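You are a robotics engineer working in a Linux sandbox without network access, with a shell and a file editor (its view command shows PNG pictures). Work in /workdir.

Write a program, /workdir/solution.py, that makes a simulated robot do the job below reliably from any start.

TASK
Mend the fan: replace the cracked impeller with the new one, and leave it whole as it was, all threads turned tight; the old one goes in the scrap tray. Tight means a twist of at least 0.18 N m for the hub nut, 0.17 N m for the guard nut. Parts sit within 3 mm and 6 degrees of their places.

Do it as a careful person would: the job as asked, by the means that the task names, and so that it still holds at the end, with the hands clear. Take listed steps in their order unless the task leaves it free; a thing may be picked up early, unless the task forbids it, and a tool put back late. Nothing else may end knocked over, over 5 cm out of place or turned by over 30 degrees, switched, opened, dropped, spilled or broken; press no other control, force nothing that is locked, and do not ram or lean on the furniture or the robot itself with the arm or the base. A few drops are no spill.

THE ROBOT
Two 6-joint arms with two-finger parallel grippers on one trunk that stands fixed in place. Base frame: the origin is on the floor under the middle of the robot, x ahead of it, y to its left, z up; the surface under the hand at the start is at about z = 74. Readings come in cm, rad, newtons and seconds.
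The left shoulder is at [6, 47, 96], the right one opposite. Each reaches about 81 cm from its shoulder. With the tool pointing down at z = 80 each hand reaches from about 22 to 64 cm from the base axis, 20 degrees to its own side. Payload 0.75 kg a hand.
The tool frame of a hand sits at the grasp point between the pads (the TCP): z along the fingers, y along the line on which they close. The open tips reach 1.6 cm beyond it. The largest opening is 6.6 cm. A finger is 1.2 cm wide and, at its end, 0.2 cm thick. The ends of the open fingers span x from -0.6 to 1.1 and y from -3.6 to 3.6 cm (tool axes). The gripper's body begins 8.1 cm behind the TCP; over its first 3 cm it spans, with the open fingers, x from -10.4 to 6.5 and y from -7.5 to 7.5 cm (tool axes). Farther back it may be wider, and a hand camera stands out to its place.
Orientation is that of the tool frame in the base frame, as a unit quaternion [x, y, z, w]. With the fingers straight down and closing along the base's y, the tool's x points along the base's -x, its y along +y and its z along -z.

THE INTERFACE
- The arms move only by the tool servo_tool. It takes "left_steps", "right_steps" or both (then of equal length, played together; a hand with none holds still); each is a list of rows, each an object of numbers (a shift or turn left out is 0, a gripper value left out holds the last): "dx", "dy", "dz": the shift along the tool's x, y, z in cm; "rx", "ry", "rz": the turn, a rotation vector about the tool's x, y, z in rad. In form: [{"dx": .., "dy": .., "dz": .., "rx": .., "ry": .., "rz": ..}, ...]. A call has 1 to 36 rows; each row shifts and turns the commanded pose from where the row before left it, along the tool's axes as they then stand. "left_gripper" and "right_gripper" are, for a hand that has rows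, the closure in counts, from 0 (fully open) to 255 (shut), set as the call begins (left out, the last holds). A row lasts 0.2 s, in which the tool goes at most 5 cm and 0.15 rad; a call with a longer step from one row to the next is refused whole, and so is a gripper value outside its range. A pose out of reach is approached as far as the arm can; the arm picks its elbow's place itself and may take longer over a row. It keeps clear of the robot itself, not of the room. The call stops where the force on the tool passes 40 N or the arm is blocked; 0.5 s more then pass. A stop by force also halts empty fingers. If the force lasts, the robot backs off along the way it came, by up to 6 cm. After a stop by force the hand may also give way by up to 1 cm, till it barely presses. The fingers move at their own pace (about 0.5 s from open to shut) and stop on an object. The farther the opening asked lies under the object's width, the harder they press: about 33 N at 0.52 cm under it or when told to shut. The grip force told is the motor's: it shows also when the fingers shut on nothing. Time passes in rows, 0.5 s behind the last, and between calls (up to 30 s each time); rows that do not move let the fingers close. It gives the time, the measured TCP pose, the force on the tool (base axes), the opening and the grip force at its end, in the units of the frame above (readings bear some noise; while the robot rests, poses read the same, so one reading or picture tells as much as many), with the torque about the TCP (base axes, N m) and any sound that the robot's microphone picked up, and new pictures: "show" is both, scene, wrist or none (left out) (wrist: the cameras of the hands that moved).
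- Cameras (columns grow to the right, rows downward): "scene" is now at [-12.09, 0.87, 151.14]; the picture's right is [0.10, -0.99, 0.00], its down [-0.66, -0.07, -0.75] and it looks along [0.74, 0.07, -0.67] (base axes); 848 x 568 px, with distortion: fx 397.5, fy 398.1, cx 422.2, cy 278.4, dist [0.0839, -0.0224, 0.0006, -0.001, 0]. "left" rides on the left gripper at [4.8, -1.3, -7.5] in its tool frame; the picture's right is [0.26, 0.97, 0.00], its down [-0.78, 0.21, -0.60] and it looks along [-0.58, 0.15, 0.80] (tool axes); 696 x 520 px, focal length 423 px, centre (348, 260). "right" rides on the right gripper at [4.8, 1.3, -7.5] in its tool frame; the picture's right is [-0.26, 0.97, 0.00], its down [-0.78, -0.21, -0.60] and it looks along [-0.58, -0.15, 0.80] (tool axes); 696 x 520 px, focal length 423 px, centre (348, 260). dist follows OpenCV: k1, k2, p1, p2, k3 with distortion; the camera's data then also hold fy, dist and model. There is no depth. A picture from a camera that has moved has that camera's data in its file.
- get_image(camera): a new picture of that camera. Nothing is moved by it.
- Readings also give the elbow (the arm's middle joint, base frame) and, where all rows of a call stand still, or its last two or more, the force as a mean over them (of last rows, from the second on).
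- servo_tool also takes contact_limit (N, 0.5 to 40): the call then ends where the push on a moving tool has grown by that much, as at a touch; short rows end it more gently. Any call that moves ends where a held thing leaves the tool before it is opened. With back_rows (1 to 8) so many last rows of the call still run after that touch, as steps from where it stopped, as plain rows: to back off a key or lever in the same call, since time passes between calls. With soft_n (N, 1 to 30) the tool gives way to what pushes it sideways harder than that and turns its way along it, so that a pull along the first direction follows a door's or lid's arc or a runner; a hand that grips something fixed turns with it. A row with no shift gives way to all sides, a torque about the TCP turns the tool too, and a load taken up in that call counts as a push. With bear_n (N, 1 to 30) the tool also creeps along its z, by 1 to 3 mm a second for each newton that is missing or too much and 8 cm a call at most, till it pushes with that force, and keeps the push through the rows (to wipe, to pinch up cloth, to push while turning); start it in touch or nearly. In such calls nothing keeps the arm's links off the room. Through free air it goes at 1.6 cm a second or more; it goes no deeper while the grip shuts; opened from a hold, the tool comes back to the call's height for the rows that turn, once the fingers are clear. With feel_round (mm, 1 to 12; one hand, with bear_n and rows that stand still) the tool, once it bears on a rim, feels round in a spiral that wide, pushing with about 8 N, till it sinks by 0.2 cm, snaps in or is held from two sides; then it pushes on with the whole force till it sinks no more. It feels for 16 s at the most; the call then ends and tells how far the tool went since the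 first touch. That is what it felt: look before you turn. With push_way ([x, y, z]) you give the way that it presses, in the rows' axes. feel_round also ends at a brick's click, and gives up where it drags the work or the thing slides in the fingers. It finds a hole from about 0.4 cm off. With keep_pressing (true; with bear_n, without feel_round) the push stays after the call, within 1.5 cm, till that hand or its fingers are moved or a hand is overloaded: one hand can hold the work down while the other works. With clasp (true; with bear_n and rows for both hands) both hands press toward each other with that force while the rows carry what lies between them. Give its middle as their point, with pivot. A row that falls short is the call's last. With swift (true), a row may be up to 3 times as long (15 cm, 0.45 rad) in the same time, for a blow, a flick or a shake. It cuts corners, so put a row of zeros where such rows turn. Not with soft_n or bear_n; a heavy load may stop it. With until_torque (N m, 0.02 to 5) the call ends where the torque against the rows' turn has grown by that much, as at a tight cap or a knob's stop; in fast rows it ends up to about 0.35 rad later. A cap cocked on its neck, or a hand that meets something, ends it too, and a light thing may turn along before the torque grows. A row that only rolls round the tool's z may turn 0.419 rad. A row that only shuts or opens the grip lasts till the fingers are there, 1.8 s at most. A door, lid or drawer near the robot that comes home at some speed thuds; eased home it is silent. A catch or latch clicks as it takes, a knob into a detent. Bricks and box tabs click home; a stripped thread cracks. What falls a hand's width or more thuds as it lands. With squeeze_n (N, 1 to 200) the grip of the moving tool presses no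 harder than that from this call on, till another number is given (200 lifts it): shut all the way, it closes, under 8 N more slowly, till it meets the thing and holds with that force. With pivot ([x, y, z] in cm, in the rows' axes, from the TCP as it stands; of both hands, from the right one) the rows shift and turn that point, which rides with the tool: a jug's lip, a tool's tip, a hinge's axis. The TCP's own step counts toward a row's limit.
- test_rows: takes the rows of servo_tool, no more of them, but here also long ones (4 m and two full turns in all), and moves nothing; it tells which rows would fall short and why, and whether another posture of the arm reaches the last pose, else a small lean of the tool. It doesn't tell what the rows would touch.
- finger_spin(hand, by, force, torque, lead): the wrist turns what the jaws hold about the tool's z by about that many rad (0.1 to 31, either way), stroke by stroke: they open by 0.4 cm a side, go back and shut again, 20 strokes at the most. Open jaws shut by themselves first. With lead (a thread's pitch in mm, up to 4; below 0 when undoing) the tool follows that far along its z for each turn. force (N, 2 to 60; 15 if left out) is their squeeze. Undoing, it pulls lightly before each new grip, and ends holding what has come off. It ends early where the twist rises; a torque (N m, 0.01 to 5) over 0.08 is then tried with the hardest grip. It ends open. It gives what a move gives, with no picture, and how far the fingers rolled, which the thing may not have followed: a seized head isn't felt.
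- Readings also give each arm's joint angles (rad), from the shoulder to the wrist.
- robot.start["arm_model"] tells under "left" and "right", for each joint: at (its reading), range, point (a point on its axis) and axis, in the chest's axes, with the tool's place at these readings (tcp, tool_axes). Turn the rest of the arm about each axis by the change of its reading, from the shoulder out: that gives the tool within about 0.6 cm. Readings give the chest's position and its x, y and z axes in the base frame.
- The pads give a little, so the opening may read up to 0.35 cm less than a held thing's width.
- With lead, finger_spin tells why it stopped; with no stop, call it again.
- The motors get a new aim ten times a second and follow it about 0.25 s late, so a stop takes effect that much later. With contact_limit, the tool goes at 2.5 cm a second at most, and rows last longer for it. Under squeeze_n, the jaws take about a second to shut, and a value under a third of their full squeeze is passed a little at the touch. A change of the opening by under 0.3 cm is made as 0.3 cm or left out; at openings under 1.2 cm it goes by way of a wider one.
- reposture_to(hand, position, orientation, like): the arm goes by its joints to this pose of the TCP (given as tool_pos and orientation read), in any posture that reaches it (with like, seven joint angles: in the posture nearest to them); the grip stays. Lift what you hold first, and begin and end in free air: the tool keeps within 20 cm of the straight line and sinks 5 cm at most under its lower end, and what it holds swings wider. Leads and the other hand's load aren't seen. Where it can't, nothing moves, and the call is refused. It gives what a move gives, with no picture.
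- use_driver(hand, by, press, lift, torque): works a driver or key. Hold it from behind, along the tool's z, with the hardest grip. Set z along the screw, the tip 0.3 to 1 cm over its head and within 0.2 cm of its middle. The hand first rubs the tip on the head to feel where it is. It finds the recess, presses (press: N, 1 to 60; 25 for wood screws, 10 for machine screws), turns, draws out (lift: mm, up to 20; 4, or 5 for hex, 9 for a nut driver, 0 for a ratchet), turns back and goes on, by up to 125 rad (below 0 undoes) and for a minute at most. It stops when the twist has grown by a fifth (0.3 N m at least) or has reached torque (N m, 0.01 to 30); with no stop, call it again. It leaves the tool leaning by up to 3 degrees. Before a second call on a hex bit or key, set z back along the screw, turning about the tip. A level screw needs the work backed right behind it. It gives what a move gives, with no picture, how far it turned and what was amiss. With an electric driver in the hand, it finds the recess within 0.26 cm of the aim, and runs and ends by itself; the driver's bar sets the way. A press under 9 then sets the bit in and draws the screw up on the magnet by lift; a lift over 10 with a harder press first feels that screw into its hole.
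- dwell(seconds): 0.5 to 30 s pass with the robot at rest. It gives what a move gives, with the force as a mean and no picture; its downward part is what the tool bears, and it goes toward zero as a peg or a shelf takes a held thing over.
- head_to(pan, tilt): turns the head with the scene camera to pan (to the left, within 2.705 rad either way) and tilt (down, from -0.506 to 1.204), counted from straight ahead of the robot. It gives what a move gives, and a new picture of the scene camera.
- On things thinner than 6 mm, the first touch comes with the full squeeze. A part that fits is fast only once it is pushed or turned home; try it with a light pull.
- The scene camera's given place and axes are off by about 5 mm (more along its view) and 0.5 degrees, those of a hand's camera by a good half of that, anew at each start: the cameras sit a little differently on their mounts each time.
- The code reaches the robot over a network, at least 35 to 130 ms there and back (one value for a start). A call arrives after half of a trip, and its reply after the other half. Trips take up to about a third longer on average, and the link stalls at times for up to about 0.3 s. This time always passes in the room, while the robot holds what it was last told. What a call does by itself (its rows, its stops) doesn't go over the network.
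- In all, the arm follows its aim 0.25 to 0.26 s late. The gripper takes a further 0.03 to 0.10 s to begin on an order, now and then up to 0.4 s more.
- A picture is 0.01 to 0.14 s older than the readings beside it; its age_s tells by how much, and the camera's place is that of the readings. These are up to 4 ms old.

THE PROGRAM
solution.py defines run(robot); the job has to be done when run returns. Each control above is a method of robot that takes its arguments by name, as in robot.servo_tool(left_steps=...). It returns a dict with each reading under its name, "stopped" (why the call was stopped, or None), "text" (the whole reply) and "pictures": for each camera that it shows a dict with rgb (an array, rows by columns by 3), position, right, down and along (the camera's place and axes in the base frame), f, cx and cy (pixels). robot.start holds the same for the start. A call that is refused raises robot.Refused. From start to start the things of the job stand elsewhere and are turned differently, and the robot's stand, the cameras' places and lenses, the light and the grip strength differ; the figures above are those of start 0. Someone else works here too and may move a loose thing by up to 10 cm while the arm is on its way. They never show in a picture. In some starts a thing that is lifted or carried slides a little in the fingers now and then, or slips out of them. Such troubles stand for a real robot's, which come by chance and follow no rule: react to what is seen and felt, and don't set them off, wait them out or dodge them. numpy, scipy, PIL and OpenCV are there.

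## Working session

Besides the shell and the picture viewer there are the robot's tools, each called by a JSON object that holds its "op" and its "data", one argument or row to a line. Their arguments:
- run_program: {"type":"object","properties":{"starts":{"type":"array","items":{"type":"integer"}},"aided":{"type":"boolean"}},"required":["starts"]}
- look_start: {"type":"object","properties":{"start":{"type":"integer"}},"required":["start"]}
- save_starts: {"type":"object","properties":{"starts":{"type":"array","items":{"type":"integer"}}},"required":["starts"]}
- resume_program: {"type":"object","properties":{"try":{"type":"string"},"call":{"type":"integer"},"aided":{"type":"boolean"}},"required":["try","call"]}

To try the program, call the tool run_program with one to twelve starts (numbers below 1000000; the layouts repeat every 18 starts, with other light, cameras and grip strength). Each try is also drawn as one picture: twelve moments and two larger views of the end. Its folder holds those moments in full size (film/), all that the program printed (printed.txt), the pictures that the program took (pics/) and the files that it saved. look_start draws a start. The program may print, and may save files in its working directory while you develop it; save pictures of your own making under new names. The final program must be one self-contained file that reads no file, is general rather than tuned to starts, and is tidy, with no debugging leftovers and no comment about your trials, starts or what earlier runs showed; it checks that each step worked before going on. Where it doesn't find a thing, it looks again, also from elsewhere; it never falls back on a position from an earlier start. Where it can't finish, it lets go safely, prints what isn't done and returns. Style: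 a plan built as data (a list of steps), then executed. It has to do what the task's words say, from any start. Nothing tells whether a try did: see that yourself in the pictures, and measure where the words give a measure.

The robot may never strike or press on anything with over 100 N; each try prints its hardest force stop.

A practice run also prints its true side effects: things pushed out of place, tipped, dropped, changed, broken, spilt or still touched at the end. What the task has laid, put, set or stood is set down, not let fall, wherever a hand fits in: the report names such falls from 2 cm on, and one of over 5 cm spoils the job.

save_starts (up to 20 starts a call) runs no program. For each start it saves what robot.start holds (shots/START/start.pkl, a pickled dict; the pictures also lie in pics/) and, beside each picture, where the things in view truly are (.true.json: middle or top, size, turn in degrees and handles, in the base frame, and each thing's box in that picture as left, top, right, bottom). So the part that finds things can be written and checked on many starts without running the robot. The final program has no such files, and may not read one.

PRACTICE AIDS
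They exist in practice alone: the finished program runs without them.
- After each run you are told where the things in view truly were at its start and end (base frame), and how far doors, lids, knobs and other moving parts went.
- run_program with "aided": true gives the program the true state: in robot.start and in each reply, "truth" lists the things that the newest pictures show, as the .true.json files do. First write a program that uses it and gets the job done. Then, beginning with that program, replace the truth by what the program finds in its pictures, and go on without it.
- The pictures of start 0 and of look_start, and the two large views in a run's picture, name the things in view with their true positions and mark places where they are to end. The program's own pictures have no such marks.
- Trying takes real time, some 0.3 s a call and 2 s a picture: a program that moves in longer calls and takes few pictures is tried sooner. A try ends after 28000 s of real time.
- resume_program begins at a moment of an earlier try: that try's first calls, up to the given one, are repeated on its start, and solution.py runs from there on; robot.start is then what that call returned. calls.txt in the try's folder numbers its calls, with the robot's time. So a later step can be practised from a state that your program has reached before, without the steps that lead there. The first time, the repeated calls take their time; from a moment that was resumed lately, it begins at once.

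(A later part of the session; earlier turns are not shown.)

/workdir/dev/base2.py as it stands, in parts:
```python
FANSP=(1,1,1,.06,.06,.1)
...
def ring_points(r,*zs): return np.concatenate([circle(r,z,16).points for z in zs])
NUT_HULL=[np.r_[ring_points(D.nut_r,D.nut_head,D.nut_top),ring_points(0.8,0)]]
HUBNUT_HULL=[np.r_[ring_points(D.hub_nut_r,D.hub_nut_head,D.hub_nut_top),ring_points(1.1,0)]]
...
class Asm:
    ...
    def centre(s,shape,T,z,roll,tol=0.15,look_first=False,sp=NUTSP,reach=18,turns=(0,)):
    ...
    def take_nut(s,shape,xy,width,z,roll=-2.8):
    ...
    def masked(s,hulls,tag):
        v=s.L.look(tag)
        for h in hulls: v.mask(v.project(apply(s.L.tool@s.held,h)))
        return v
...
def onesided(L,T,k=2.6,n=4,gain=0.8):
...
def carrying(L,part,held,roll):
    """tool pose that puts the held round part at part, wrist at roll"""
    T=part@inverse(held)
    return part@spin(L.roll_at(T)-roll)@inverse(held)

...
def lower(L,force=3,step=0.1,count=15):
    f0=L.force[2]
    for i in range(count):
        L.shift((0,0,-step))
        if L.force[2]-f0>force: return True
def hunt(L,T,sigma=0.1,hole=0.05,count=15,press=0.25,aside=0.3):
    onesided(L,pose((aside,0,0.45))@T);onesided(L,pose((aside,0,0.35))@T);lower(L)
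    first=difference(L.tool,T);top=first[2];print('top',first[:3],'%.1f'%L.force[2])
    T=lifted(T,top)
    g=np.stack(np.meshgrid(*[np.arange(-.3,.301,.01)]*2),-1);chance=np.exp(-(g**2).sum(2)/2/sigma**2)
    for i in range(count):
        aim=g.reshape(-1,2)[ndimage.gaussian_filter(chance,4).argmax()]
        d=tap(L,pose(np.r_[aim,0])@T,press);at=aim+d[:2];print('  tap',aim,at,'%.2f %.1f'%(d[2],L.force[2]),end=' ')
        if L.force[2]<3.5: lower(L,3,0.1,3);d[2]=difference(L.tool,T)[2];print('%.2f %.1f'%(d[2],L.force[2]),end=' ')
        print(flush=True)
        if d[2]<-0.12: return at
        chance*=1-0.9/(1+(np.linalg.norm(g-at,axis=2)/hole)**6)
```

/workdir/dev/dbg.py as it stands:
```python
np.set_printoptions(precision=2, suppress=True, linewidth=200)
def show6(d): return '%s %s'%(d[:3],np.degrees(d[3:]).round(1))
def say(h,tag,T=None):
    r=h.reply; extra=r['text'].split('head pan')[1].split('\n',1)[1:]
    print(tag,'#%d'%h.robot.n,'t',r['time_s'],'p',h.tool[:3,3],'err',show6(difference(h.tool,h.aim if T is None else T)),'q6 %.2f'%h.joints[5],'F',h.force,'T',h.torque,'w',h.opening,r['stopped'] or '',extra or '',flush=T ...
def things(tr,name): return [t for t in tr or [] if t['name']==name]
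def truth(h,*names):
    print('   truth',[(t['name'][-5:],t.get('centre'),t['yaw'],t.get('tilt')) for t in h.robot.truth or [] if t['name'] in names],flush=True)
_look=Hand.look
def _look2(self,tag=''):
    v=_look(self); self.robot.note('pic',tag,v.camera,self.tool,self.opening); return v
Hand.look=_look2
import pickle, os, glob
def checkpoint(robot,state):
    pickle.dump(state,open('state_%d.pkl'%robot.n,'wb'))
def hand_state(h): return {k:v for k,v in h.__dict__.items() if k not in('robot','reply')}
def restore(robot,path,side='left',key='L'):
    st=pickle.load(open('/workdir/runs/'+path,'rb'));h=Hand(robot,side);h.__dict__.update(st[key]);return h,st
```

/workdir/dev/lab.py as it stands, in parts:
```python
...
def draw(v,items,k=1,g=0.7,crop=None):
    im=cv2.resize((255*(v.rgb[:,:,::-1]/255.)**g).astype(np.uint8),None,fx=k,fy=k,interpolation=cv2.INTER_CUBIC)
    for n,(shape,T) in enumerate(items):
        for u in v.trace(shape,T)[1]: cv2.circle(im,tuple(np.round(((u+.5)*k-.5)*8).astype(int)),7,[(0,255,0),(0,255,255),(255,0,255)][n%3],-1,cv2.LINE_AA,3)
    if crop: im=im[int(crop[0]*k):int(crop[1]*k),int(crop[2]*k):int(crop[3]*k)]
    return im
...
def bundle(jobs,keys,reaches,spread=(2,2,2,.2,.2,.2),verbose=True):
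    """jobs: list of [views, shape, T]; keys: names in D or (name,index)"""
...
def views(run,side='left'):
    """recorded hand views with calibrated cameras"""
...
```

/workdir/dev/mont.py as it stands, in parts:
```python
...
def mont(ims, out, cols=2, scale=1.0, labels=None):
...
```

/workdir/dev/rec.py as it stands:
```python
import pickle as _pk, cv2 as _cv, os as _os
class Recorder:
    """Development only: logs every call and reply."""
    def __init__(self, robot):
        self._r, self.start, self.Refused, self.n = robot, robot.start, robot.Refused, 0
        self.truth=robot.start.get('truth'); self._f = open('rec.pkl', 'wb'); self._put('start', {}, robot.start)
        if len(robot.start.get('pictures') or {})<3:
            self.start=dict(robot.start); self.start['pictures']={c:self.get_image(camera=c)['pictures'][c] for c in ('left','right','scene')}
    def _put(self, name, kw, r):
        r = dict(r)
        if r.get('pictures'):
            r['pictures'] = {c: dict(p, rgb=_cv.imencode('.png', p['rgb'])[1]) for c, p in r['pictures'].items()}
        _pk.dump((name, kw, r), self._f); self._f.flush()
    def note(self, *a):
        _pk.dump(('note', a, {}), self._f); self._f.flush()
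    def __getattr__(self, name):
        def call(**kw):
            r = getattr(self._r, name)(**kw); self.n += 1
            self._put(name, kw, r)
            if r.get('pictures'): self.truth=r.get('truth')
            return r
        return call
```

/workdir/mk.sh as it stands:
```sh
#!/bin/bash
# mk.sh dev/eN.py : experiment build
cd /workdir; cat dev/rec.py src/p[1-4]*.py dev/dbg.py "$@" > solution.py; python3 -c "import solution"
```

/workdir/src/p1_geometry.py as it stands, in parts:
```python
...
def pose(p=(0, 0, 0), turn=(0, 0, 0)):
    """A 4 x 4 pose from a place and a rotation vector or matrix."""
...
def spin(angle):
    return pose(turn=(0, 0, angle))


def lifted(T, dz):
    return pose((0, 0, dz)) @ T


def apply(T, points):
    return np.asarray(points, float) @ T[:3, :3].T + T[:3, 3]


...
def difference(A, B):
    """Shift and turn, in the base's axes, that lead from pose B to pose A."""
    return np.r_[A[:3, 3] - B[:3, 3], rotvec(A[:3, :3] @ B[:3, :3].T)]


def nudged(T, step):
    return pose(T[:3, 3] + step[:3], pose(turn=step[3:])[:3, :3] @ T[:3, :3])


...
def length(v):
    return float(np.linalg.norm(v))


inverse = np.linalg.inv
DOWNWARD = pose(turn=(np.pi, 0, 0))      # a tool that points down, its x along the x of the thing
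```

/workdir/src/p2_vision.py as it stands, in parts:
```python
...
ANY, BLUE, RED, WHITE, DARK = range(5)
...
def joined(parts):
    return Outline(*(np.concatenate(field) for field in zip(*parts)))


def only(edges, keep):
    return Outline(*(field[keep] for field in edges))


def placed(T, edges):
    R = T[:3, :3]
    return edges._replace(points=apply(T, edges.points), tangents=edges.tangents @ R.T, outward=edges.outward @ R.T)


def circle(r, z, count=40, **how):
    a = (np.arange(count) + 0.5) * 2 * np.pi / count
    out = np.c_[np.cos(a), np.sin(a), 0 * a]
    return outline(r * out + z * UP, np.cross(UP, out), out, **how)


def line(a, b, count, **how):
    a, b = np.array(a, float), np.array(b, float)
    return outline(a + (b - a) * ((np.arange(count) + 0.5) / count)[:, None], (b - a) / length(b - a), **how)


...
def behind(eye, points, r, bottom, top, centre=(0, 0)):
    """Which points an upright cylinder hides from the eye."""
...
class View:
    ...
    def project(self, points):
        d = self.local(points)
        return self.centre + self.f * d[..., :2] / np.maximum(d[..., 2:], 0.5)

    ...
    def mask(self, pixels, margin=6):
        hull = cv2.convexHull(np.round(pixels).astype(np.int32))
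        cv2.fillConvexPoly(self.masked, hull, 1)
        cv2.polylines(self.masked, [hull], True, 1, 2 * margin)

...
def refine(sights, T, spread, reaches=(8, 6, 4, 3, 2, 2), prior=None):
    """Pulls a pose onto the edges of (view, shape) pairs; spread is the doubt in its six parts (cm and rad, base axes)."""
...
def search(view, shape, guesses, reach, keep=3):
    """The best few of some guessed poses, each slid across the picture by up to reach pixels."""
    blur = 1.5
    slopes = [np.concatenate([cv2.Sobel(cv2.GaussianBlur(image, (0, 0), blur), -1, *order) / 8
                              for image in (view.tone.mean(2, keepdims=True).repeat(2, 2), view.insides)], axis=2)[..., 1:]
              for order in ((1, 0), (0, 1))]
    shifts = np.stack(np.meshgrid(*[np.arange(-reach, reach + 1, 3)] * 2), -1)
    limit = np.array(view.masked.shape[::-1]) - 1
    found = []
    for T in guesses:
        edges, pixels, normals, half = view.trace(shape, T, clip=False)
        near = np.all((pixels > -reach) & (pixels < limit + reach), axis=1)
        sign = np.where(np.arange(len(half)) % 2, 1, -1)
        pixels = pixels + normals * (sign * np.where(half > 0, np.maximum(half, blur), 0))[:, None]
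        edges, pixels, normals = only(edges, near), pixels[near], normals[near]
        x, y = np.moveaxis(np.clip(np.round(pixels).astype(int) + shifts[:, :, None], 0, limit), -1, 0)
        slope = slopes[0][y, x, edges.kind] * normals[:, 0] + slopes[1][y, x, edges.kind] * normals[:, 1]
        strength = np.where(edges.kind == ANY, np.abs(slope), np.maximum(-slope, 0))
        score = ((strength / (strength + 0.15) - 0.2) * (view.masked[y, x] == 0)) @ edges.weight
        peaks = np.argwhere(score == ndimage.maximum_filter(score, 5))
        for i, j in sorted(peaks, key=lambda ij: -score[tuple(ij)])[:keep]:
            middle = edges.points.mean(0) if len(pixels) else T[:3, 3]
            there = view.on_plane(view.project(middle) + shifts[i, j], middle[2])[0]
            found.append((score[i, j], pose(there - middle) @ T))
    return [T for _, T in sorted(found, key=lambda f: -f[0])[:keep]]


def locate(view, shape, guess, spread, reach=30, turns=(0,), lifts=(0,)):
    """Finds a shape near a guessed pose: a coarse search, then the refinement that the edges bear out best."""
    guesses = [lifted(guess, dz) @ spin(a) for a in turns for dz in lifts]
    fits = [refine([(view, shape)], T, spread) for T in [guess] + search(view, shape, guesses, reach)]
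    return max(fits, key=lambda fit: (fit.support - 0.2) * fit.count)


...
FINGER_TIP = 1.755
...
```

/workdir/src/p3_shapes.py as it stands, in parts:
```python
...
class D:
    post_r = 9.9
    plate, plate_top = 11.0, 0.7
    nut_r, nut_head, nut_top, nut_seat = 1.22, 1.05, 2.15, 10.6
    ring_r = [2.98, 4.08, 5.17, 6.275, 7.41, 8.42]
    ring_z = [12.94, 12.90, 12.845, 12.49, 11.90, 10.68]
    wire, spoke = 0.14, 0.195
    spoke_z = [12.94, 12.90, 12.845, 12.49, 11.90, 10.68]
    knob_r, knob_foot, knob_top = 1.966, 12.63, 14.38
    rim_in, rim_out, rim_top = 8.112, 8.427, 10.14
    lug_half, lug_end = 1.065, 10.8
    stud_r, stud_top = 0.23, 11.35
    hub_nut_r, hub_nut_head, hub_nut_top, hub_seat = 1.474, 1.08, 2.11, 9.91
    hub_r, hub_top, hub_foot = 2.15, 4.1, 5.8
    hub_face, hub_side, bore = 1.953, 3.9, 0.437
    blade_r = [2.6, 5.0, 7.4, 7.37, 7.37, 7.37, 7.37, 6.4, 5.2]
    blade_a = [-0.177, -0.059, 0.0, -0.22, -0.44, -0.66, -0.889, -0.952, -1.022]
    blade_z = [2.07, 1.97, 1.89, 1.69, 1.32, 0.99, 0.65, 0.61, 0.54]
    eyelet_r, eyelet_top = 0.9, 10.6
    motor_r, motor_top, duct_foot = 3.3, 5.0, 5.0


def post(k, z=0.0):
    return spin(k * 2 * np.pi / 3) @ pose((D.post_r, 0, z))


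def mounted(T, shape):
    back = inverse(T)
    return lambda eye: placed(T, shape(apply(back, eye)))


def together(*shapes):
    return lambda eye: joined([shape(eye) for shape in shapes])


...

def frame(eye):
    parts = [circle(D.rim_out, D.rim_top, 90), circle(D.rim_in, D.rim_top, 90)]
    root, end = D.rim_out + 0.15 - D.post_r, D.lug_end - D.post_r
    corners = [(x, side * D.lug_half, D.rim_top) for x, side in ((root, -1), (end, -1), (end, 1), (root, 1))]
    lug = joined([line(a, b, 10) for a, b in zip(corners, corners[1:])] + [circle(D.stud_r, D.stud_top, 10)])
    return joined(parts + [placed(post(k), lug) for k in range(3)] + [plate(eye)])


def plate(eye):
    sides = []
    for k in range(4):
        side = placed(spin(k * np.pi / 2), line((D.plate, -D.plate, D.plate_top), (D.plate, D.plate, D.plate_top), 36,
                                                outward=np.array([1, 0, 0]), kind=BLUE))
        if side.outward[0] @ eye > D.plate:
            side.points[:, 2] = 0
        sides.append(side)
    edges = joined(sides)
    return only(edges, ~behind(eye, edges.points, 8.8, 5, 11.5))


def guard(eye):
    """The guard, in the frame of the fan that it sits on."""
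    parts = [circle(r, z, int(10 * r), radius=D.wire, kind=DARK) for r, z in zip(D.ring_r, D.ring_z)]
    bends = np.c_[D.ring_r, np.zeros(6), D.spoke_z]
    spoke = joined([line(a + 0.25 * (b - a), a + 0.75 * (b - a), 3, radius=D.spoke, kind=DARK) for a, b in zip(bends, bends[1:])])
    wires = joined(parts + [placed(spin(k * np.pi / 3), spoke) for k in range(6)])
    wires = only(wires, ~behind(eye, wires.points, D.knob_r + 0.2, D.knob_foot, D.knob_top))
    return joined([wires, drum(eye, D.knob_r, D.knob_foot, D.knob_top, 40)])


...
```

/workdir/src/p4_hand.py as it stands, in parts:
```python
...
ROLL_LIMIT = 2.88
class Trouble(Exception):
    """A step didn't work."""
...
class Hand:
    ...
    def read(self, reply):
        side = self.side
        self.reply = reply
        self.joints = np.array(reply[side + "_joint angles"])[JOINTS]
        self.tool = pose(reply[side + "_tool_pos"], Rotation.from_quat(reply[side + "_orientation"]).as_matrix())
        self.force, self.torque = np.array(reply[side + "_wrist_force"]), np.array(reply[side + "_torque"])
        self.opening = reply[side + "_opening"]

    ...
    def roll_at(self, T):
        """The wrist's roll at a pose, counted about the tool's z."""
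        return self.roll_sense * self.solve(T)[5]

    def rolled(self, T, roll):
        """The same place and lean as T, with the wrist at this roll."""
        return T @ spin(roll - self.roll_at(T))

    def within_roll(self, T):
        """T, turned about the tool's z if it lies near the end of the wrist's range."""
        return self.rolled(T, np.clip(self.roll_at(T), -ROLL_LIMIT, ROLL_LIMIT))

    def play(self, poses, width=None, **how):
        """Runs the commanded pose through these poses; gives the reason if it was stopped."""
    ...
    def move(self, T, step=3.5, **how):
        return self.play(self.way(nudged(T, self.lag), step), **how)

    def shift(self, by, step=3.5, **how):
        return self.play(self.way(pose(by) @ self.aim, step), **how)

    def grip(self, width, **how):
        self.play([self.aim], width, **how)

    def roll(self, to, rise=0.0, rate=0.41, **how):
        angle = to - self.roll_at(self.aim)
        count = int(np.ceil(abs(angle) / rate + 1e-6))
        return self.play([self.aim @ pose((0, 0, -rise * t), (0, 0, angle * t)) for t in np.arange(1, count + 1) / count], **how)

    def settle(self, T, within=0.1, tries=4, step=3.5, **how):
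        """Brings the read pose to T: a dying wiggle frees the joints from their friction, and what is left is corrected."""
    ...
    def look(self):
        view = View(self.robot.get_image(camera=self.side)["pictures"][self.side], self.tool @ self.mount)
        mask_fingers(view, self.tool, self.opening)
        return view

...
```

View /workdir/v/a.png

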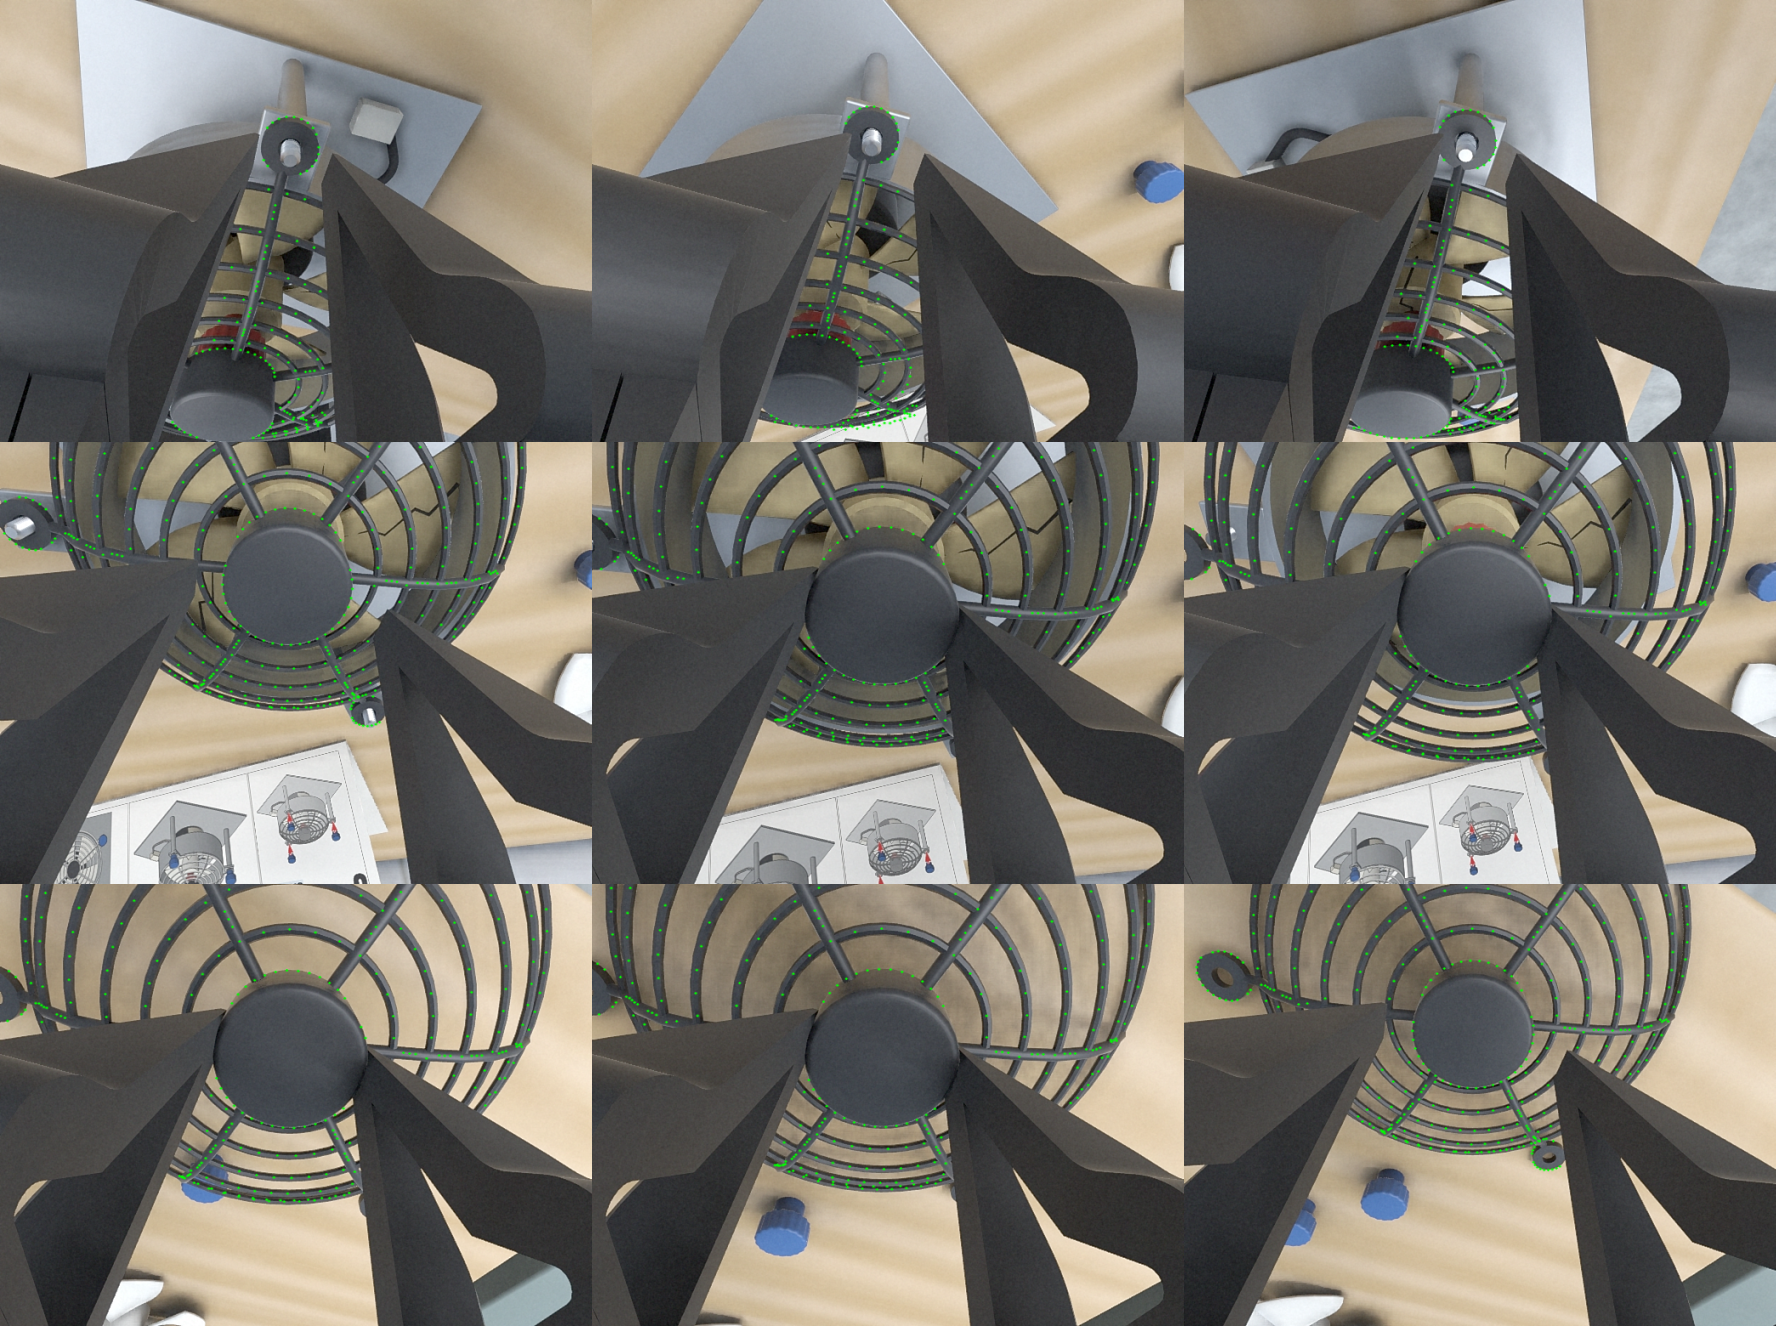

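```bash
cd /workdir
python3 - <<'E'
import re
s=open('src/p3_shapes.py').read()
s=s.replace("ring_r = [2.98, 4.08, 5.17, 6.275, 7.41, 8.42]","ring_r = [3.0, 4.1, 5.2, 6.3, 7.4, 8.4]")
s=s.replace("ring_z = [12.94, 12.90, 12.845, 12.49, 11.90, 10.68]","ring_z = [12.87, 12.86, 12.76, 12.41, 11.76, 10.69]")
s=s.replace("    spoke_z = [12.94, 12.90, 12.845, 12.49, 11.90, 10.68]\n","").replace("D.spoke_z","D.ring_z")
s=s.replace("1.966, 12.63, 14.38","1.97, 12.52, 14.3")
open('src/p3_shapes.py','w').write(s)
s=open('src/p2_vision.py').read()
old=s[s.index("        sign = np.where(np.arange(len(half)) % 2"):s.index("        edges, pixels, normals = only(edges, near)")]
s=s.replace(old,'''        normals[(half > 0) & (np.arange(len(half)) % 2 > 0)] *= -1
        pixels = pixels + normals * np.where(half > 0, np.maximum(half, blur), 0)[:, None]
''')
open('src/p2_vision.py','w').write(s)
E
cat >> dev/base2.py <<'E'
def guard_hulls():
    H=[ring_points(D.knob_r,D.knob_foot,D.knob_top)]+[apply(post(k),ring_points(D.eyelet_r,D.rim_top,D.eyelet_top)) for k in range(3)]
    for r,z in zip(D.ring_r,D.ring_z):
        p=circle(r,z,30).points;H+=list(np.stack([p,np.roll(p,1,0)],1))
    b=np.c_[[2]+D.ring_r,np.zeros(7),D.ring_z[:1]+D.ring_z]
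    for k in range(6):
        p=apply(spin(k*np.pi/3),b);H+=list(np.stack([p[1:],p[:-1]],1))
    return H
GUARD_HULL=guard_hulls()
def screw(s,shape,nut,width,tips,limit=0.3,coarse=5):
    L=s.L
    for n in range(10):
        if n>=coarse:
            o=[];r0=L.roll_at(L.tool);step=0.25
            while L.roll_at(L.aim)+step<2.92:
                L.play([L.aim@spin(step)]);o.append('%.0f:%.0f'%(np.degrees(L.roll_at(L.tool)-r0),100*L.torque[2]))
                if abs(L.torque[2])>0.13: step=0.05
                if abs(L.torque[2])>limit: break
            print(' '.join(o))
        else: L.roll(ROLL_LIMIT,-0.09*(n>0))
        tq=L.torque[2];print(n,'stroke',L.force,'%.2f'%tq)
        if n==0:
            for i in range(7):
                L.shift((0,0,0.3))
                if L.force[2]<-6: break
            else: raise Trouble('not on')
            L.shift((0,0,-0.3*i))
        L.grip(width);L.roll(-ROLL_LIMIT)
        nut=s.centre(shape,nut,tips,-ROLL_LIMIT,0.2,True)
        print('  nut %.2f'%(inverse(s.fan)@nut)[2,3],[(t['centre'],t['yaw']) for t in L.robot.truth if 'nut' in t['name'] and length(np.array(t['centre'][:2])-nut[:2,3])<2])
        if abs(tq)>limit: break
        L.grip(0)
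    L.shift((0,0,4))
E
cat > dev/e30.py <<'E'
def run(robot):
    s=Asm(robot,'037_start10/state_66.pkl');L=s.L
    s.take_nut(hub_nut,(58.3,36.7),4.0,1.1)
    L.move(L.rolled(s.fan@pose((0,0,22))@DOWNWARD,-ROLL_LIMIT))
    def rel(): return (inverse(s.fan)@L.tool@s.held)[:3,3]
    def goal(z): return carrying(L,s.fan@pose((0,0,z)),s.held,-ROLL_LIMIT)
    top=10.75
    for z in (5,3,0.6):
        onesided(L,goal(top+z));onesided(L,goal(top+z))
        v=s.masked(HUBNUT_HULL,'over')
        f=locate(v,together(frame,mounted(pose((0,0,D.hub_foot)),hub)),s.fan,(.5,.5,.5,.02,.02,.03),18);print('%.2f'%f.support,f.count,show6(difference(f.pose@pose((0,0,11)),s.fan@pose((0,0,11)))));s.fan=f.pose
    print('tool x',L.tool[:3,0])
    at=hunt(L,goal(top));print('hole',at,rel())
    if at is None: return
    screw(s,hub_nut,L.tool@s.held,4.0,1.1)
    L.grip(6.6)
    for k in range(3):
        T=s.fan@spin(k*2*np.pi/3+np.pi)@pose((0,0,13.4+1.6+FINGER_TIP))@DOWNWARD;print('roll',k,L.roll_at(T))
        onesided(L,L.within_roll(T));L.look('frame')
    checkpoint(s.robot,dict(L=hand_state(L),fan=s.fan))
E
./mk.sh dev/base2.py dev/e30.py
```

```text
(no output)
```

{"op": "resume_program", "data": {
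  "try": "037_start10",
  "call": 886,
  "aided": true
}}

```text
start 10: the program ran to its end; ended at 1418 s after 127 calls; force stops 0; side effects: none; picture: runs/038_start10/film.png
truly, at the start (base frame, cm): fan frame middle [44.7, 23.4, 79.7], turned -74.0 degrees; new impeller middle [67.6, 50.6, 76.0], turned -39.0 degrees; fan guard middle [45.7, 23.7, 86.3], turned -74.0 degrees; hub nut middle [44.7, 23.4, 85.0], turned -74.0 degrees; guard nut middle [54.2, 26.1, 85.7], turned -74.0 degrees; guard nut middle [37.6, 30.3, 85.7], turned -74.0 degrees; guard nut middle [42.3, 13.8, 85.7], turned -74.0 degrees; cracked impeller middle [44.7, 23.4, 81.8], turned -74.0 degrees; fan scrap top [43.4, -19.7, 74.4], turned -112.0 degrees; scrap tray middle [43.4, -19.7, 75.7], turned -112.0 degrees
truly, at the end (base frame, cm): fan frame middle [46.2, 24.9, 79.7], turned -79.0 degrees; new impeller middle [46.2, 24.9, 81.8], turned -72.0 degrees; fan guard middle [33.8, 52.8, 76.0], turned -38.0 degrees; hub nut middle [46.2, 24.9, 85.0], turned -110.0 degrees; guard nut middle [45.2, 52.0, 75.1], turned -169.0 degrees; guard nut middle [55.4, 43.7, 75.1], turned -166.0 degrees; guard nut middle [50.4, 47.7, 75.1], turned -150.0 degrees; cracked impeller middle [31.4, 3.0, 76.0], turned -93.0 degrees; fan scrap top [43.4, -19.7, 74.4], turned -112.0 degrees; scrap tray middle [43.4, -19.7, 75.7], turned -112.0 degrees; leaflet middle [82.4, 5.2, 87.3], turned -82.0 degrees
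found 0.9749999999878125 [58.15 37.03 73.98]
held 0.964285714268495 [-0.03 -0.1   2.95] [-0.02 -0.01  2.98] 2.82
0.83 220 [-0.04  0.18  0.14] [-0.3 -0.8 -0.1]
0.85 191 [-0.02 -0.07 -0.  ] [-0.  -0.2  0.1]
0.86 152 [ 0.02 -0.06  0.02] [-0.   0.  -0.2]
tool x [ 0.72 -0.7  -0.02]
top [ 0.24 -0.02  0.13] 4.2
  tap [0. 0.] [-0.04  0.01] -0.22 1.4 -0.40 4.4 
hole [-0.04  0.01] [-0.02  0.01 10.48]
0 stroke [0.2 1.3 5.4] 0.06
  nut 10.35 [([46.2, 24.9, 85.5], -68.0)]
1 stroke [ 0.2 -0.4 -0.7] 0.04
  nut 10.30 [([46.2, 24.9, 85.4], -37.0)]
2 stroke [ 1.1  0.5 -0.1] 0.05
  nut 10.18 [([46.2, 24.9, 85.3], -6.0)]
3 stroke [-1.8  1.1  0.3] 0.05
  nut 10.13 [([46.2, 24.9, 85.2], 26.0)]
4 stroke [-1.2  0.   1.2] 0.04
  nut 10.04 [([46.2, 24.9, 85.1], 57.0)]
13:4 28:4 43:8 57:6 71:4 85:5 99:7 114:1 128:9 142:10 157:7 171:6 185:5 199:6 214:9 228:6 243:3 257:8 271:2 286:5 300:6 314:6 328:7
5 stroke [-1.2  1.3 -0.4] 0.07
  nut 9.92 [([46.2, 24.9, 85.0], 89.0)]
13:6 28:6 42:5 57:6 71:3 85:8 99:5 114:7 128:11 142:7 157:7 171:4 185:15 188:19 191:21 193:24 196:27 199:34
6 stroke [-1.2  0.2  0.7] 0.34
  nut 9.86 [([46.2, 24.9, 85.0], -110.0)]
roll 0 -0.6973487757711401
roll 1 -2.79176545029536
roll 2 1.396173354544434
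```

```bash
cd /workdir
cat >> dev/base2.py <<'E'
GSP=(.6,.6,.6,.1,.1,.05)
def refine_at(sights,T,spread,z,**kw):
    up=pose((0,0,z));f=refine([(v,mounted(inverse(up),sh)) for v,sh in sights],T@up,spread,**kw);return f._replace(pose=f.pose@inverse(up))
def take_guard(s,G):
    L=s.L
    def at(z): return G@spin(np.pi)@pose((0,0,z+FINGER_TIP))@DOWNWARD
    s.up();L.move(lifted(at(13.4),97-at(13.4)[2,3]),width=5.2);L.move(at(19));L.grip(5.2)
    f=locate(L.look('guard'),loose_guard,G,FANSP,45,(-.1,0,.1),(-1,0,1));G=f.pose;print('guard',f.support,G[:3,3])
    L.settle(at(15.5),0.15);f=refine_at([(L.look('guard'),loose_guard)],G,GSP,12);G=f.pose
    L.settle(at(13.4),0.1);L.grip(0);held=inverse(L.tool)@G;L.shift((0,0,3),1)
    f=refine_at([(L.look('held'),loose_guard)],L.tool@held,GSP,13.5);s.held=inverse(L.tool)@f.pose;print('held',f.support,show6(difference(s.held@pose((0,0,13.5)),held@pose((0,0,13.5)))))
    s.up()
E
cat > dev/e31.py <<'E'
def run(robot):
    s=Asm(robot,'038_start10/state_127.pkl');L=s.L
    open_fan=together(frame,mounted(pose((0,0,D.hub_seat)),hub_nut))
    def register():
        for i in range(2):
            onesided(L,s.fan@spin(np.pi)@pose((0,0,13.4+1.6+FINGER_TIP))@DOWNWARD)
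            f=locate(L.look('frame'),open_fan,s.fan,FANSP,24);print('reg %.2f'%f.support,f.count,show6(difference(f.pose@pose((0,0,11)),s.fan@pose((0,0,11)))));s.fan=f.pose
    register()
    take_guard(s,pose((33.3,51.9,74-10.14),(0,0,np.radians(52))))
    def goal(z): return s.fan@pose((0,0,z))@inverse(s.held)
    def rel():
        G=inverse(s.fan)@L.tool@s.held
        return ' '.join(str((inverse(post(k,10.14))@G@post(k,10.14))[:3,3]) for k in range(3))
    def inhand():
        f=refine_at([(L.look('held'),loose_guard)],L.tool@s.held,(.1,.1,.1,.05,.05,.01),13.5,reaches=(4,3,2,2));h=inverse(L.tool)@f.pose
        print('   inhand %.2f'%f.support,show6(difference(h@pose((0,0,13.5)),s.held@pose((0,0,13.5)))));s.held=h
    L.move(goal(7));checkpoint(s.robot,dict(L=hand_state(L),fan=s.fan,held=s.held))
    rng=np.random.default_rng(1)
    for trial in range(3):
        onesided(L,goal(1.7));inhand()
        f=refine_at([(s.masked(GUARD_HULL,'over'),open_fan)],s.fan,(.15,.15,.05,.003,.003,.01),11);print('masked %.2f'%f.support,f.count,show6(difference(f.pose@pose((0,0,11)),s.fan@pose((0,0,11)))))
        for i in range(3):
            m=onesided(L,goal(1.6))
            if length(m[:2])<0.06: break
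        print('hover',rel())
        for w in range(8):
            lower(L,3,0.15,14);print('low',rel(),L.force)
            if (inverse(s.fan)@L.tool@s.held)[2,3]<0.3: break
            if w==0: inhand();print('   ',rel())
            g=L.aim;a=rng.uniform(0,6.28)
            L.play([nudged(g,np.r_[0.45*np.cos(a+1.1*i),0.45*np.sin(a+1.1*i),0,0,0,0.02*np.sin(2.5*i)]*(1-0.05*i)) for i in range(14)]+[g]);print('wig',rel(),L.force)
        inhand();print('end',rel());truth(L,'fan guard','fan frame')
        if trial<2: L.shift((0,0,3),0.3)
    L.grip(5.2);L.shift((0,0,3));L.look('set');truth(L,'fan guard','fan frame')
    checkpoint(s.robot,dict(L=hand_state(L),fan=s.fan))
E
./mk.sh dev/base2.py dev/e31.py
```

```text
(no output)
```

{"op": "resume_program", "data": {
  "try": "038_start10",
  "call": 1013,
  "aided": true
}}

```text
start 10: the program ran to its end; ended at 1507 s after 82 calls; force stops 0; side effects: none; picture: runs/039_start10/film.png
truly, at the start (base frame, cm): fan frame middle [44.7, 23.4, 79.7], turned -74.0 degrees; new impeller middle [67.6, 50.6, 76.0], turned -39.0 degrees; fan guard middle [45.7, 23.7, 86.3], turned -74.0 degrees; hub nut middle [44.7, 23.4, 85.0], turned -74.0 degrees; guard nut middle [54.2, 26.1, 85.7], turned -74.0 degrees; guard nut middle [37.6, 30.3, 85.7], turned -74.0 degrees; guard nut middle [42.3, 13.8, 85.7], turned -74.0 degrees; cracked impeller middle [44.7, 23.4, 81.8], turned -74.0 degrees; fan scrap top [43.4, -19.7, 74.4], turned -112.0 degrees; scrap tray middle [43.4, -19.7, 75.7], turned -112.0 degrees
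truly, at the end (base frame, cm): fan frame middle [46.2, 24.9, 79.7], turned -78.0 degrees; new impeller middle [46.2, 24.9, 81.8], turned -72.0 degrees; fan guard middle [47.2, 25.0, 86.3], turned -79.0 degrees; hub nut middle [46.2, 24.9, 85.0], turned -110.0 degrees; guard nut middle [45.2, 52.0, 75.1], turned -169.0 degrees; guard nut middle [55.4, 43.7, 75.1], turned -166.0 degrees; guard nut middle [50.4, 47.7, 75.1], turned -150.0 degrees; cracked impeller middle [31.4, 3.0, 76.0], turned -93.0 degrees; fan scrap top [43.4, -19.7, 74.4], turned -112.0 degrees; scrap tray middle [43.4, -19.7, 75.7], turned -112.0 degrees; leaflet middle [82.4, 5.2, 87.3], turned -82.0 degrees
reg 0.94 189 [ 0.12  0.06 -0.03] [-0.3 -0.1  0. ]
reg 0.94 182 [ 0.01 -0.02 -0.  ] [ 0.  -0.1  0. ]
guard 0.8906090909902408 [33.22 52.02 63.55]
held 0.7472976153539617 [ 0.03 -0.09 -0.04] [ 0.  -0.1 -0. ]
   inhand 0.69 [-0.  0.  0.] [0.  0.1 0. ]
masked 0.84 55 [0.01 0.01 0.02] [-0.   0.  -0.1]
hover [ 0.1  -0.06  1.75] [-0.11 -0.04  1.64] [0.02 0.13 1.7 ]
low [ 0.03 -0.15  0.07] [-0.15  0.06 -0.  ] [0.12 0.12 0.02] [-0.6  1.8  3.4]
   inhand 0.64 [ 0. -0.  0.] [-0.   0.5  0. ]
end [ 0.   -0.15 -0.02] [-0.14  0.08  0.04] [0.13 0.09 0.06]
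   truth [('frame', [46.2, 24.9, 79.7], -79.0, 0), ('guard', [47.3, 25.0, 86.3], -78.0, 0)]
   inhand 0.39 [-0.05  0.01  0.08] [ 0.5 -0.8 -0.2]
masked 0.83 55 [ 0.    0.03 -0.01] [-0.   0.  -0.2]
hover [ 0.02 -0.1   1.67] [-0.05 -0.04  1.61] [ 0.03 -0.02  1.73]
low [ 0.05 -0.14 -0.03] [-0.15  0.03 -0.13] [0.1  0.12 0.02] [-0.1  0.5  3.6]
   inhand 0.64 [ 0.05 -0.01 -0.08] [-0.3  0.4  0.2]
end [-0.02 -0.17 -0.01] [-0.11  0.05  0.03] [0.13 0.02 0.09]
   truth [('frame', [46.2, 24.9, 79.7], -78.0, 0), ('guard', [47.3, 25.0, 86.3], -79.0, 0)]
   inhand 0.37 [-0.06  0.01  0.09] [ 0.3 -1.  -0.3]
masked 0.87 49 [-0.01  0.03  0.01] [ 0.   0.  -0.6]
hover [-0.04 -0.04  1.66] [-0.04  0.09  1.62] [0.08 0.03 1.71]
low [-0.07 -0.09  0.14] [-0.07  0.15  0.05] [0.14 0.02 0.18] [1.  0.9 2.8]
   inhand 0.68 [ 0.05 -0.   -0.09] [-0.2 -1.3  0.3]
end [-0.05 -0.14  0.46] [-0.08  0.06  0.06] [ 0.12 -0.01  0.13]
   truth [('frame', [46.2, 24.9, 79.7], -78.0, 0), ('guard', [47.2, 25.0, 86.5], -79.0, 2)]
   truth [('frame', [46.2, 24.9, 79.7], -78.0, 0), ('guard', [47.2, 25.0, 86.3], -79.0, 0)]
```

```bash
cd /workdir
python3 - <<'E'
s=open('dev/base2.py').read()
s=s.replace("def screw(s,shape,nut,width,tips,limit=0.3,coarse=5):","def screw(s,shape,nut,width,tips,limit=0.3,coarse=5,count=10):").replace("for n in range(10):\n        if n>=coarse","for n in range(count):\n        if n>=coarse")
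s=s.replace("nut=s.centre(shape,nut,tips,-ROLL_LIMIT,0.2,True)\n","nut=s.centre(shape,nut,max(tips,12.1-(inverse(s.fan)@nut)[2,3] if tips>1.2 else 0),-ROLL_LIMIT,0.2,True)\n")
s=s.replace("if abs(tq)>limit: break\n        L.grip(0)","if abs(tq)>limit or n==count-1: break\n        L.grip(0)")
s=s.replace("    T=lifted(T,top)\n","    ray=(T@L.mount)[:3,3]-(T@pose((0,0,3)))[:3,3];T=pose(ray*top/ray[2]*np.array([-1,-1,1])*[-1,-1,1])@T\n")
open('dev/base2.py','w').write(s)
E
cat > dev/e32.py <<'E'
def run(robot):
    s=Asm(robot,'039_start10/state_82.pkl');L=s.L
    for k,xy in ((2,(50.4,47.7)),(1,(55.4,43.7)),(0,(45.2,52))):
        s.take_nut(guard_nut,xy,3.2,1.25)
        L.move(L.rolled(s.fan@post(k,22)@DOWNWARD,-ROLL_LIMIT))
        def rel(): return (inverse(s.fan@post(k))@L.tool@s.held)[:3,3]
        def goal(z): return carrying(L,s.fan@post(k,z),s.held,-ROLL_LIMIT)
        for z in (4,0.6):
            onesided(L,goal(D.stud_top+z));onesided(L,goal(D.stud_top+z))
            f=locate(s.masked(NUT_HULL,'over'),together(plate,loose_guard),s.fan,(.5,.5,.5,.02,.02,.03),18);print('%.2f'%f.support,f.count,show6(difference(f.pose@post(k,11),s.fan@post(k,11))));s.fan=f.pose
        print('tool x',(inverse(s.fan@post(k))@L.tool)[:3,0])
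        at=hunt(L,goal(D.stud_top));print('hole',at,rel())
        if at is None: return
        screw(s,guard_nut,L.tool@s.held,3.2,1.3,count=5)
        checkpoint(s.robot,dict(L=hand_state(L),fan=s.fan))
E
./mk.sh dev/base2.py dev/e32.py
```

```text
(no output)
```

{"op": "resume_program", "data": {
  "try": "039_start10",
  "call": 1095,
  "aided": true
}}

```text
start 10: the program ran to its end; ended at 1596 s after 48 calls; force stops 0; side effects: fan nut2 is still touched; picture: runs/040_start10/film.png
truly, at the start (base frame, cm): fan frame middle [44.7, 23.4, 79.7], turned -74.0 degrees; new impeller middle [67.6, 50.6, 76.0], turned -39.0 degrees; fan guard middle [45.7, 23.7, 86.3], turned -74.0 degrees; hub nut middle [44.7, 23.4, 85.0], turned -74.0 degrees; guard nut middle [54.2, 26.1, 85.7], turned -74.0 degrees; guard nut middle [37.6, 30.3, 85.7], turned -74.0 degrees; guard nut middle [42.3, 13.8, 85.7], turned -74.0 degrees; cracked impeller middle [44.7, 23.4, 81.8], turned -74.0 degrees; fan scrap top [43.4, -19.7, 74.4], turned -112.0 degrees; scrap tray middle [43.4, -19.7, 75.7], turned -112.0 degrees
truly, at the end (base frame, cm): fan frame middle [45.9, 25.0, 79.7], turned -80.0 degrees; new impeller middle [45.9, 25.0, 81.8], turned -73.0 degrees; fan guard middle [46.9, 25.3, 86.3], turned -80.0 degrees; hub nut middle [45.9, 25.0, 85.0], turned -111.0 degrees; guard nut middle [45.2, 52.0, 75.1], turned -169.0 degrees; guard nut middle [55.4, 43.7, 75.1], turned -166.0 degrees; guard nut middle [43.1, 15.4, 86.5], turned 176.0 degrees; cracked impeller middle [31.4, 3.0, 76.0], turned -93.0 degrees; fan scrap top [43.4, -19.7, 74.4], turned -112.0 degrees; scrap tray middle [43.4, -19.7, 75.7], turned -112.0 degrees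; leaflet middle [82.4, 5.2, 87.3], turned -82.0 degrees
found 0.9999999999861111 [50.2  47.79 73.86]
held 0.9599999999808001 [-0.12  0.04  2.92] [-0.13  0.02  2.95] 2.34
0.88 131 [0.08 0.05 0.17] [ 0.9 -0.5 -0.1]
0.85 93 [-0.02 -0.13  0.05] [ 0.1 -0.  -0. ]
tool x [0.59 0.8  0.  ]
top [ 0.21 -0.01 -0.1 ] 4.7
  tap [0. 0.] [0.05 0.03] 0.21 11.4 
  tap [-0.04 -0.02] [-0.04 -0.  ] 0.21 9.8 
  tap [ 0.02 -0.07] [ 0.08 -0.05] 0.19 10.8 
  tap [-0.02 -0.08] [ 0.05 -0.05] 0.19 10.8 
  tap [-0.03  0.09] [0.02 0.12] 0.22 11.9 
  tap [-0.05 -0.09] [-0.05 -0.12] 0.21 12.2 
  tap [-0.08  0.07] [-0.09  0.15] -0.00 7.5 
  tap [-0.1   0.04] [-0.09  0.05] 0.20 11.5 
  tap [-0.11 -0.05] [-0.05 -0.08] 0.22 11.6 
  tap [0.12 0.05] [0.21 0.13] 0.20 11.2 
  tap [0.12 0.05] [0.13 0.1 ] 0.24 11.7 
  tap [-0.13 -0.03] [-0.11 -0.  ] 0.24 11.5 
  tap [0.14 0.  ] [ 0.15 -0.08] 0.22 11.1 
  tap [ 0.04 -0.14] [ 0.07 -0.05] 0.21 9.9 
  tap [-0.02  0.07] [0.06 0.05] 0.23 11.3 
hole None [-0.1  -0.   11.47]
```

```bash
cd /workdir
cat > dev/m9.py <<'E'
exec(open('/workdir/dev/lab.py').read())
exec(open('/workdir/dev/base2.py').read().split('class Asm')[0])
V=[v for v in views('runs/040_start10') if v.tag=='over']
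fan=pose((46.2,24.9,74),(0,0,np.radians(11.5)))
ims=[]
for v in V:
    v.mask(v.project(apply(v.tool@pose((-.13,.02,2.95))@DOWNWARD,NUT_HULL[0])))
    f=locate(v,together(plate,loose_guard),fan,FANSP,30);print(f.support,f.count,show6(difference(f.pose@post(2,11),fan@post(2,11))))
    g=locate(v,loose_guard,fan,FANSP,30);print(' g',g.support,g.count,show6(difference(g.pose@post(2,11),fan@post(2,11))))
    ims.append(draw(v,[(loose_guard,f.pose),(frame,f.pose)],2,crop=(0,300,100,560)))
mont(ims,'v/a.png',2,1,['']*2)
E
python3 dev/m9.py
```

```text
0.8862979978063484 131 [ 0.11  0.46 -0.26] [ 2.2 -0.7 -1.3]
 g 0.8724139537594111 110 [ 0.13  0.44 -0.18] [ 1.5 -0.2 -1.1]
0.8532732384464198 93 [ 0.1   0.33 -0.21] [ 2.3 -0.7 -1.4]
 g 0.8375011924336581 73 [ 0.11  0.32 -0.16] [ 1.6 -0.4 -1.3]
```

View /workdir/v/a.png

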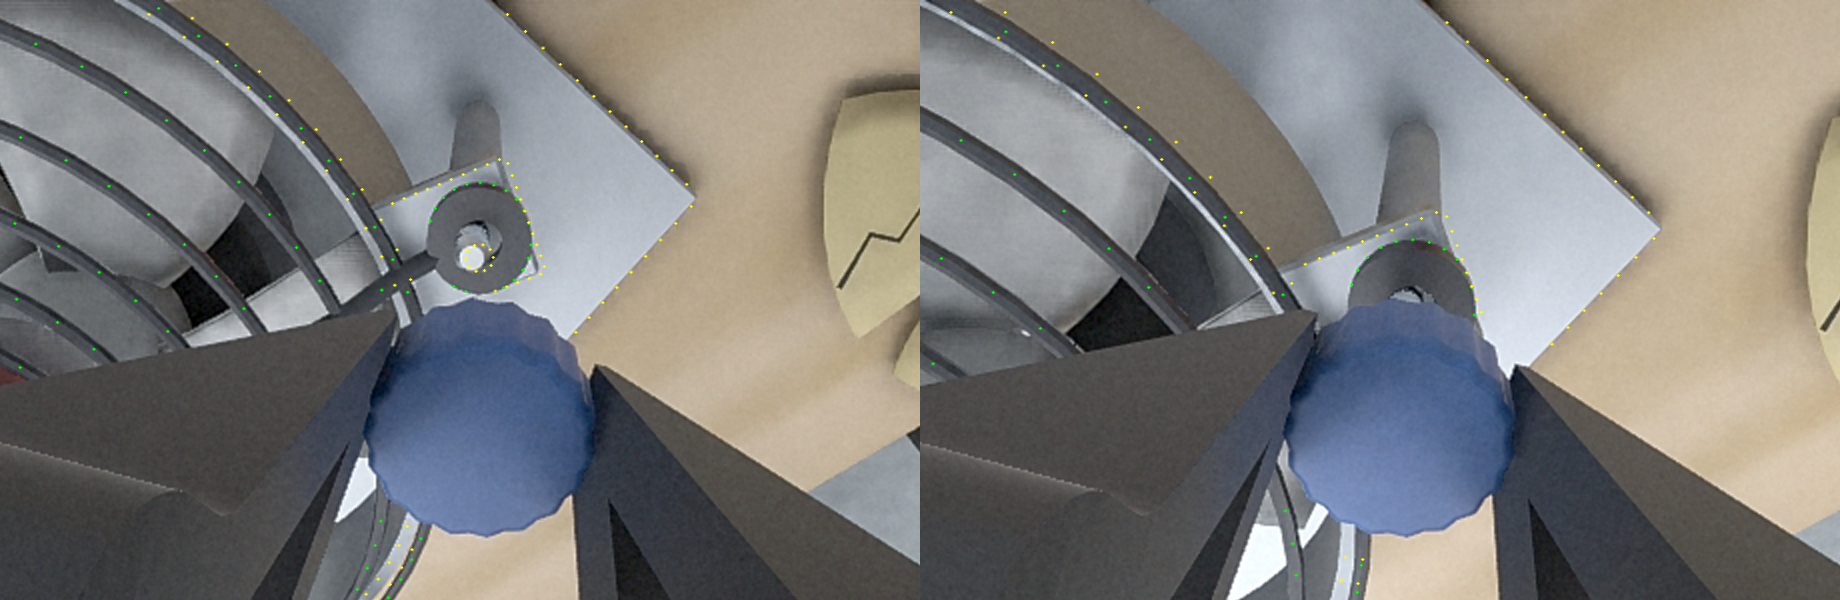

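```bash
cd /workdir; python3 - <<'E'
s=open('src/p3_shapes.py').read()
old=s[s.index("def frame(eye):"):s.index("def plate(eye):")]
new='''def lug(eye):
    """A lug and its stud, in the frame of their post."""
    root, end = D.rim_out + 0.15 - D.post_r, D.lug_end - D.post_r
    corners = [(x, side * D.lug_half, D.rim_top) for x, side in ((root, -1), (end, -1), (end, 1), (root, 1))]
    return joined([line(a, b, 10) for a, b in zip(corners, corners[1:])] + [circle(D.stud_r, D.stud_top, 12)])


def frame(eye):
    rim = [circle(D.rim_out, D.rim_top, 90), circle(D.rim_in, D.rim_top, 90)]
    return joined(rim + [placed(post(k), lug(eye)) for k in range(3)] + [plate(eye)])


'''
open('src/p3_shapes.py','w').write(s.replace(old,new))
E
cat > dev/m10.py <<'E'
exec(open('/workdir/dev/lab.py').read())
V=[v for v in views('runs/022_start10') if v.tag in('eye','knob')]
fan=pose((46.3,24.8,74),(0,0,np.radians(12)))
D.gx=D.gy=D.ga=D.gz=0.
def bare_lug(eye):
    e=lug(eye);return only(e,~behind(eye,e.points,D.eyelet_r+.05,D.rim_top,D.eyelet_top)|(e.points[:,2]>11))
def shape(eye): return together(plate,mounted(pose((D.gx,D.gy,D.gz),(0,0,D.ga)),loose_guard),*(mounted(post(k),bare_lug) for k in range(3)))(eye)
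jobs=[]
for v in V:
    f=locate(v,shape,fan,(1,1,1,.06,.06,.1),30);jobs.append([[v],shape,f.pose])
bundle(jobs,['gx','gy','gz','ga','eyelet_top','stud_top','stud_r','lug_half','lug_end','plate','plate_top']+[('ring_z',i) for i in range(6)],(4,3,3,2,2,2,2))
ims=[]
for vs,sh,T in jobs:
    f=refine([(vs[0],sh)],T,(1,1,1,.06,.06,.1),(2,2));print(vs[0].n,'%.2f'%f.support,end='; ');ims.append(draw(vs[0],[(sh,f.pose)],2.5,crop=(60,260,220,460)))
mont(ims[:12:2],'v/a.png',3,1,['']*9)
E
python3 dev/m10.py
```

```text
gx -0.02
gy -0.009
gz -0.031
ga 0.001
eyelet_top 10.589
stud_top 11.342
stud_r 0.204
lug_half 1.057
lug_end 10.755
plate 10.919
plate_top 0.721
ring_z [12.852, 12.848, 12.739, 12.406, 11.76, 10.671]
223 0.67; 227 0.74; 231 0.88; 235 0.87; 239 0.82; 243 0.81; 247 0.85; 251 0.83; 255 0.71; 259 0.70; 263 0.87; 267 0.92; 271 0.76; 274 0.72; 
```

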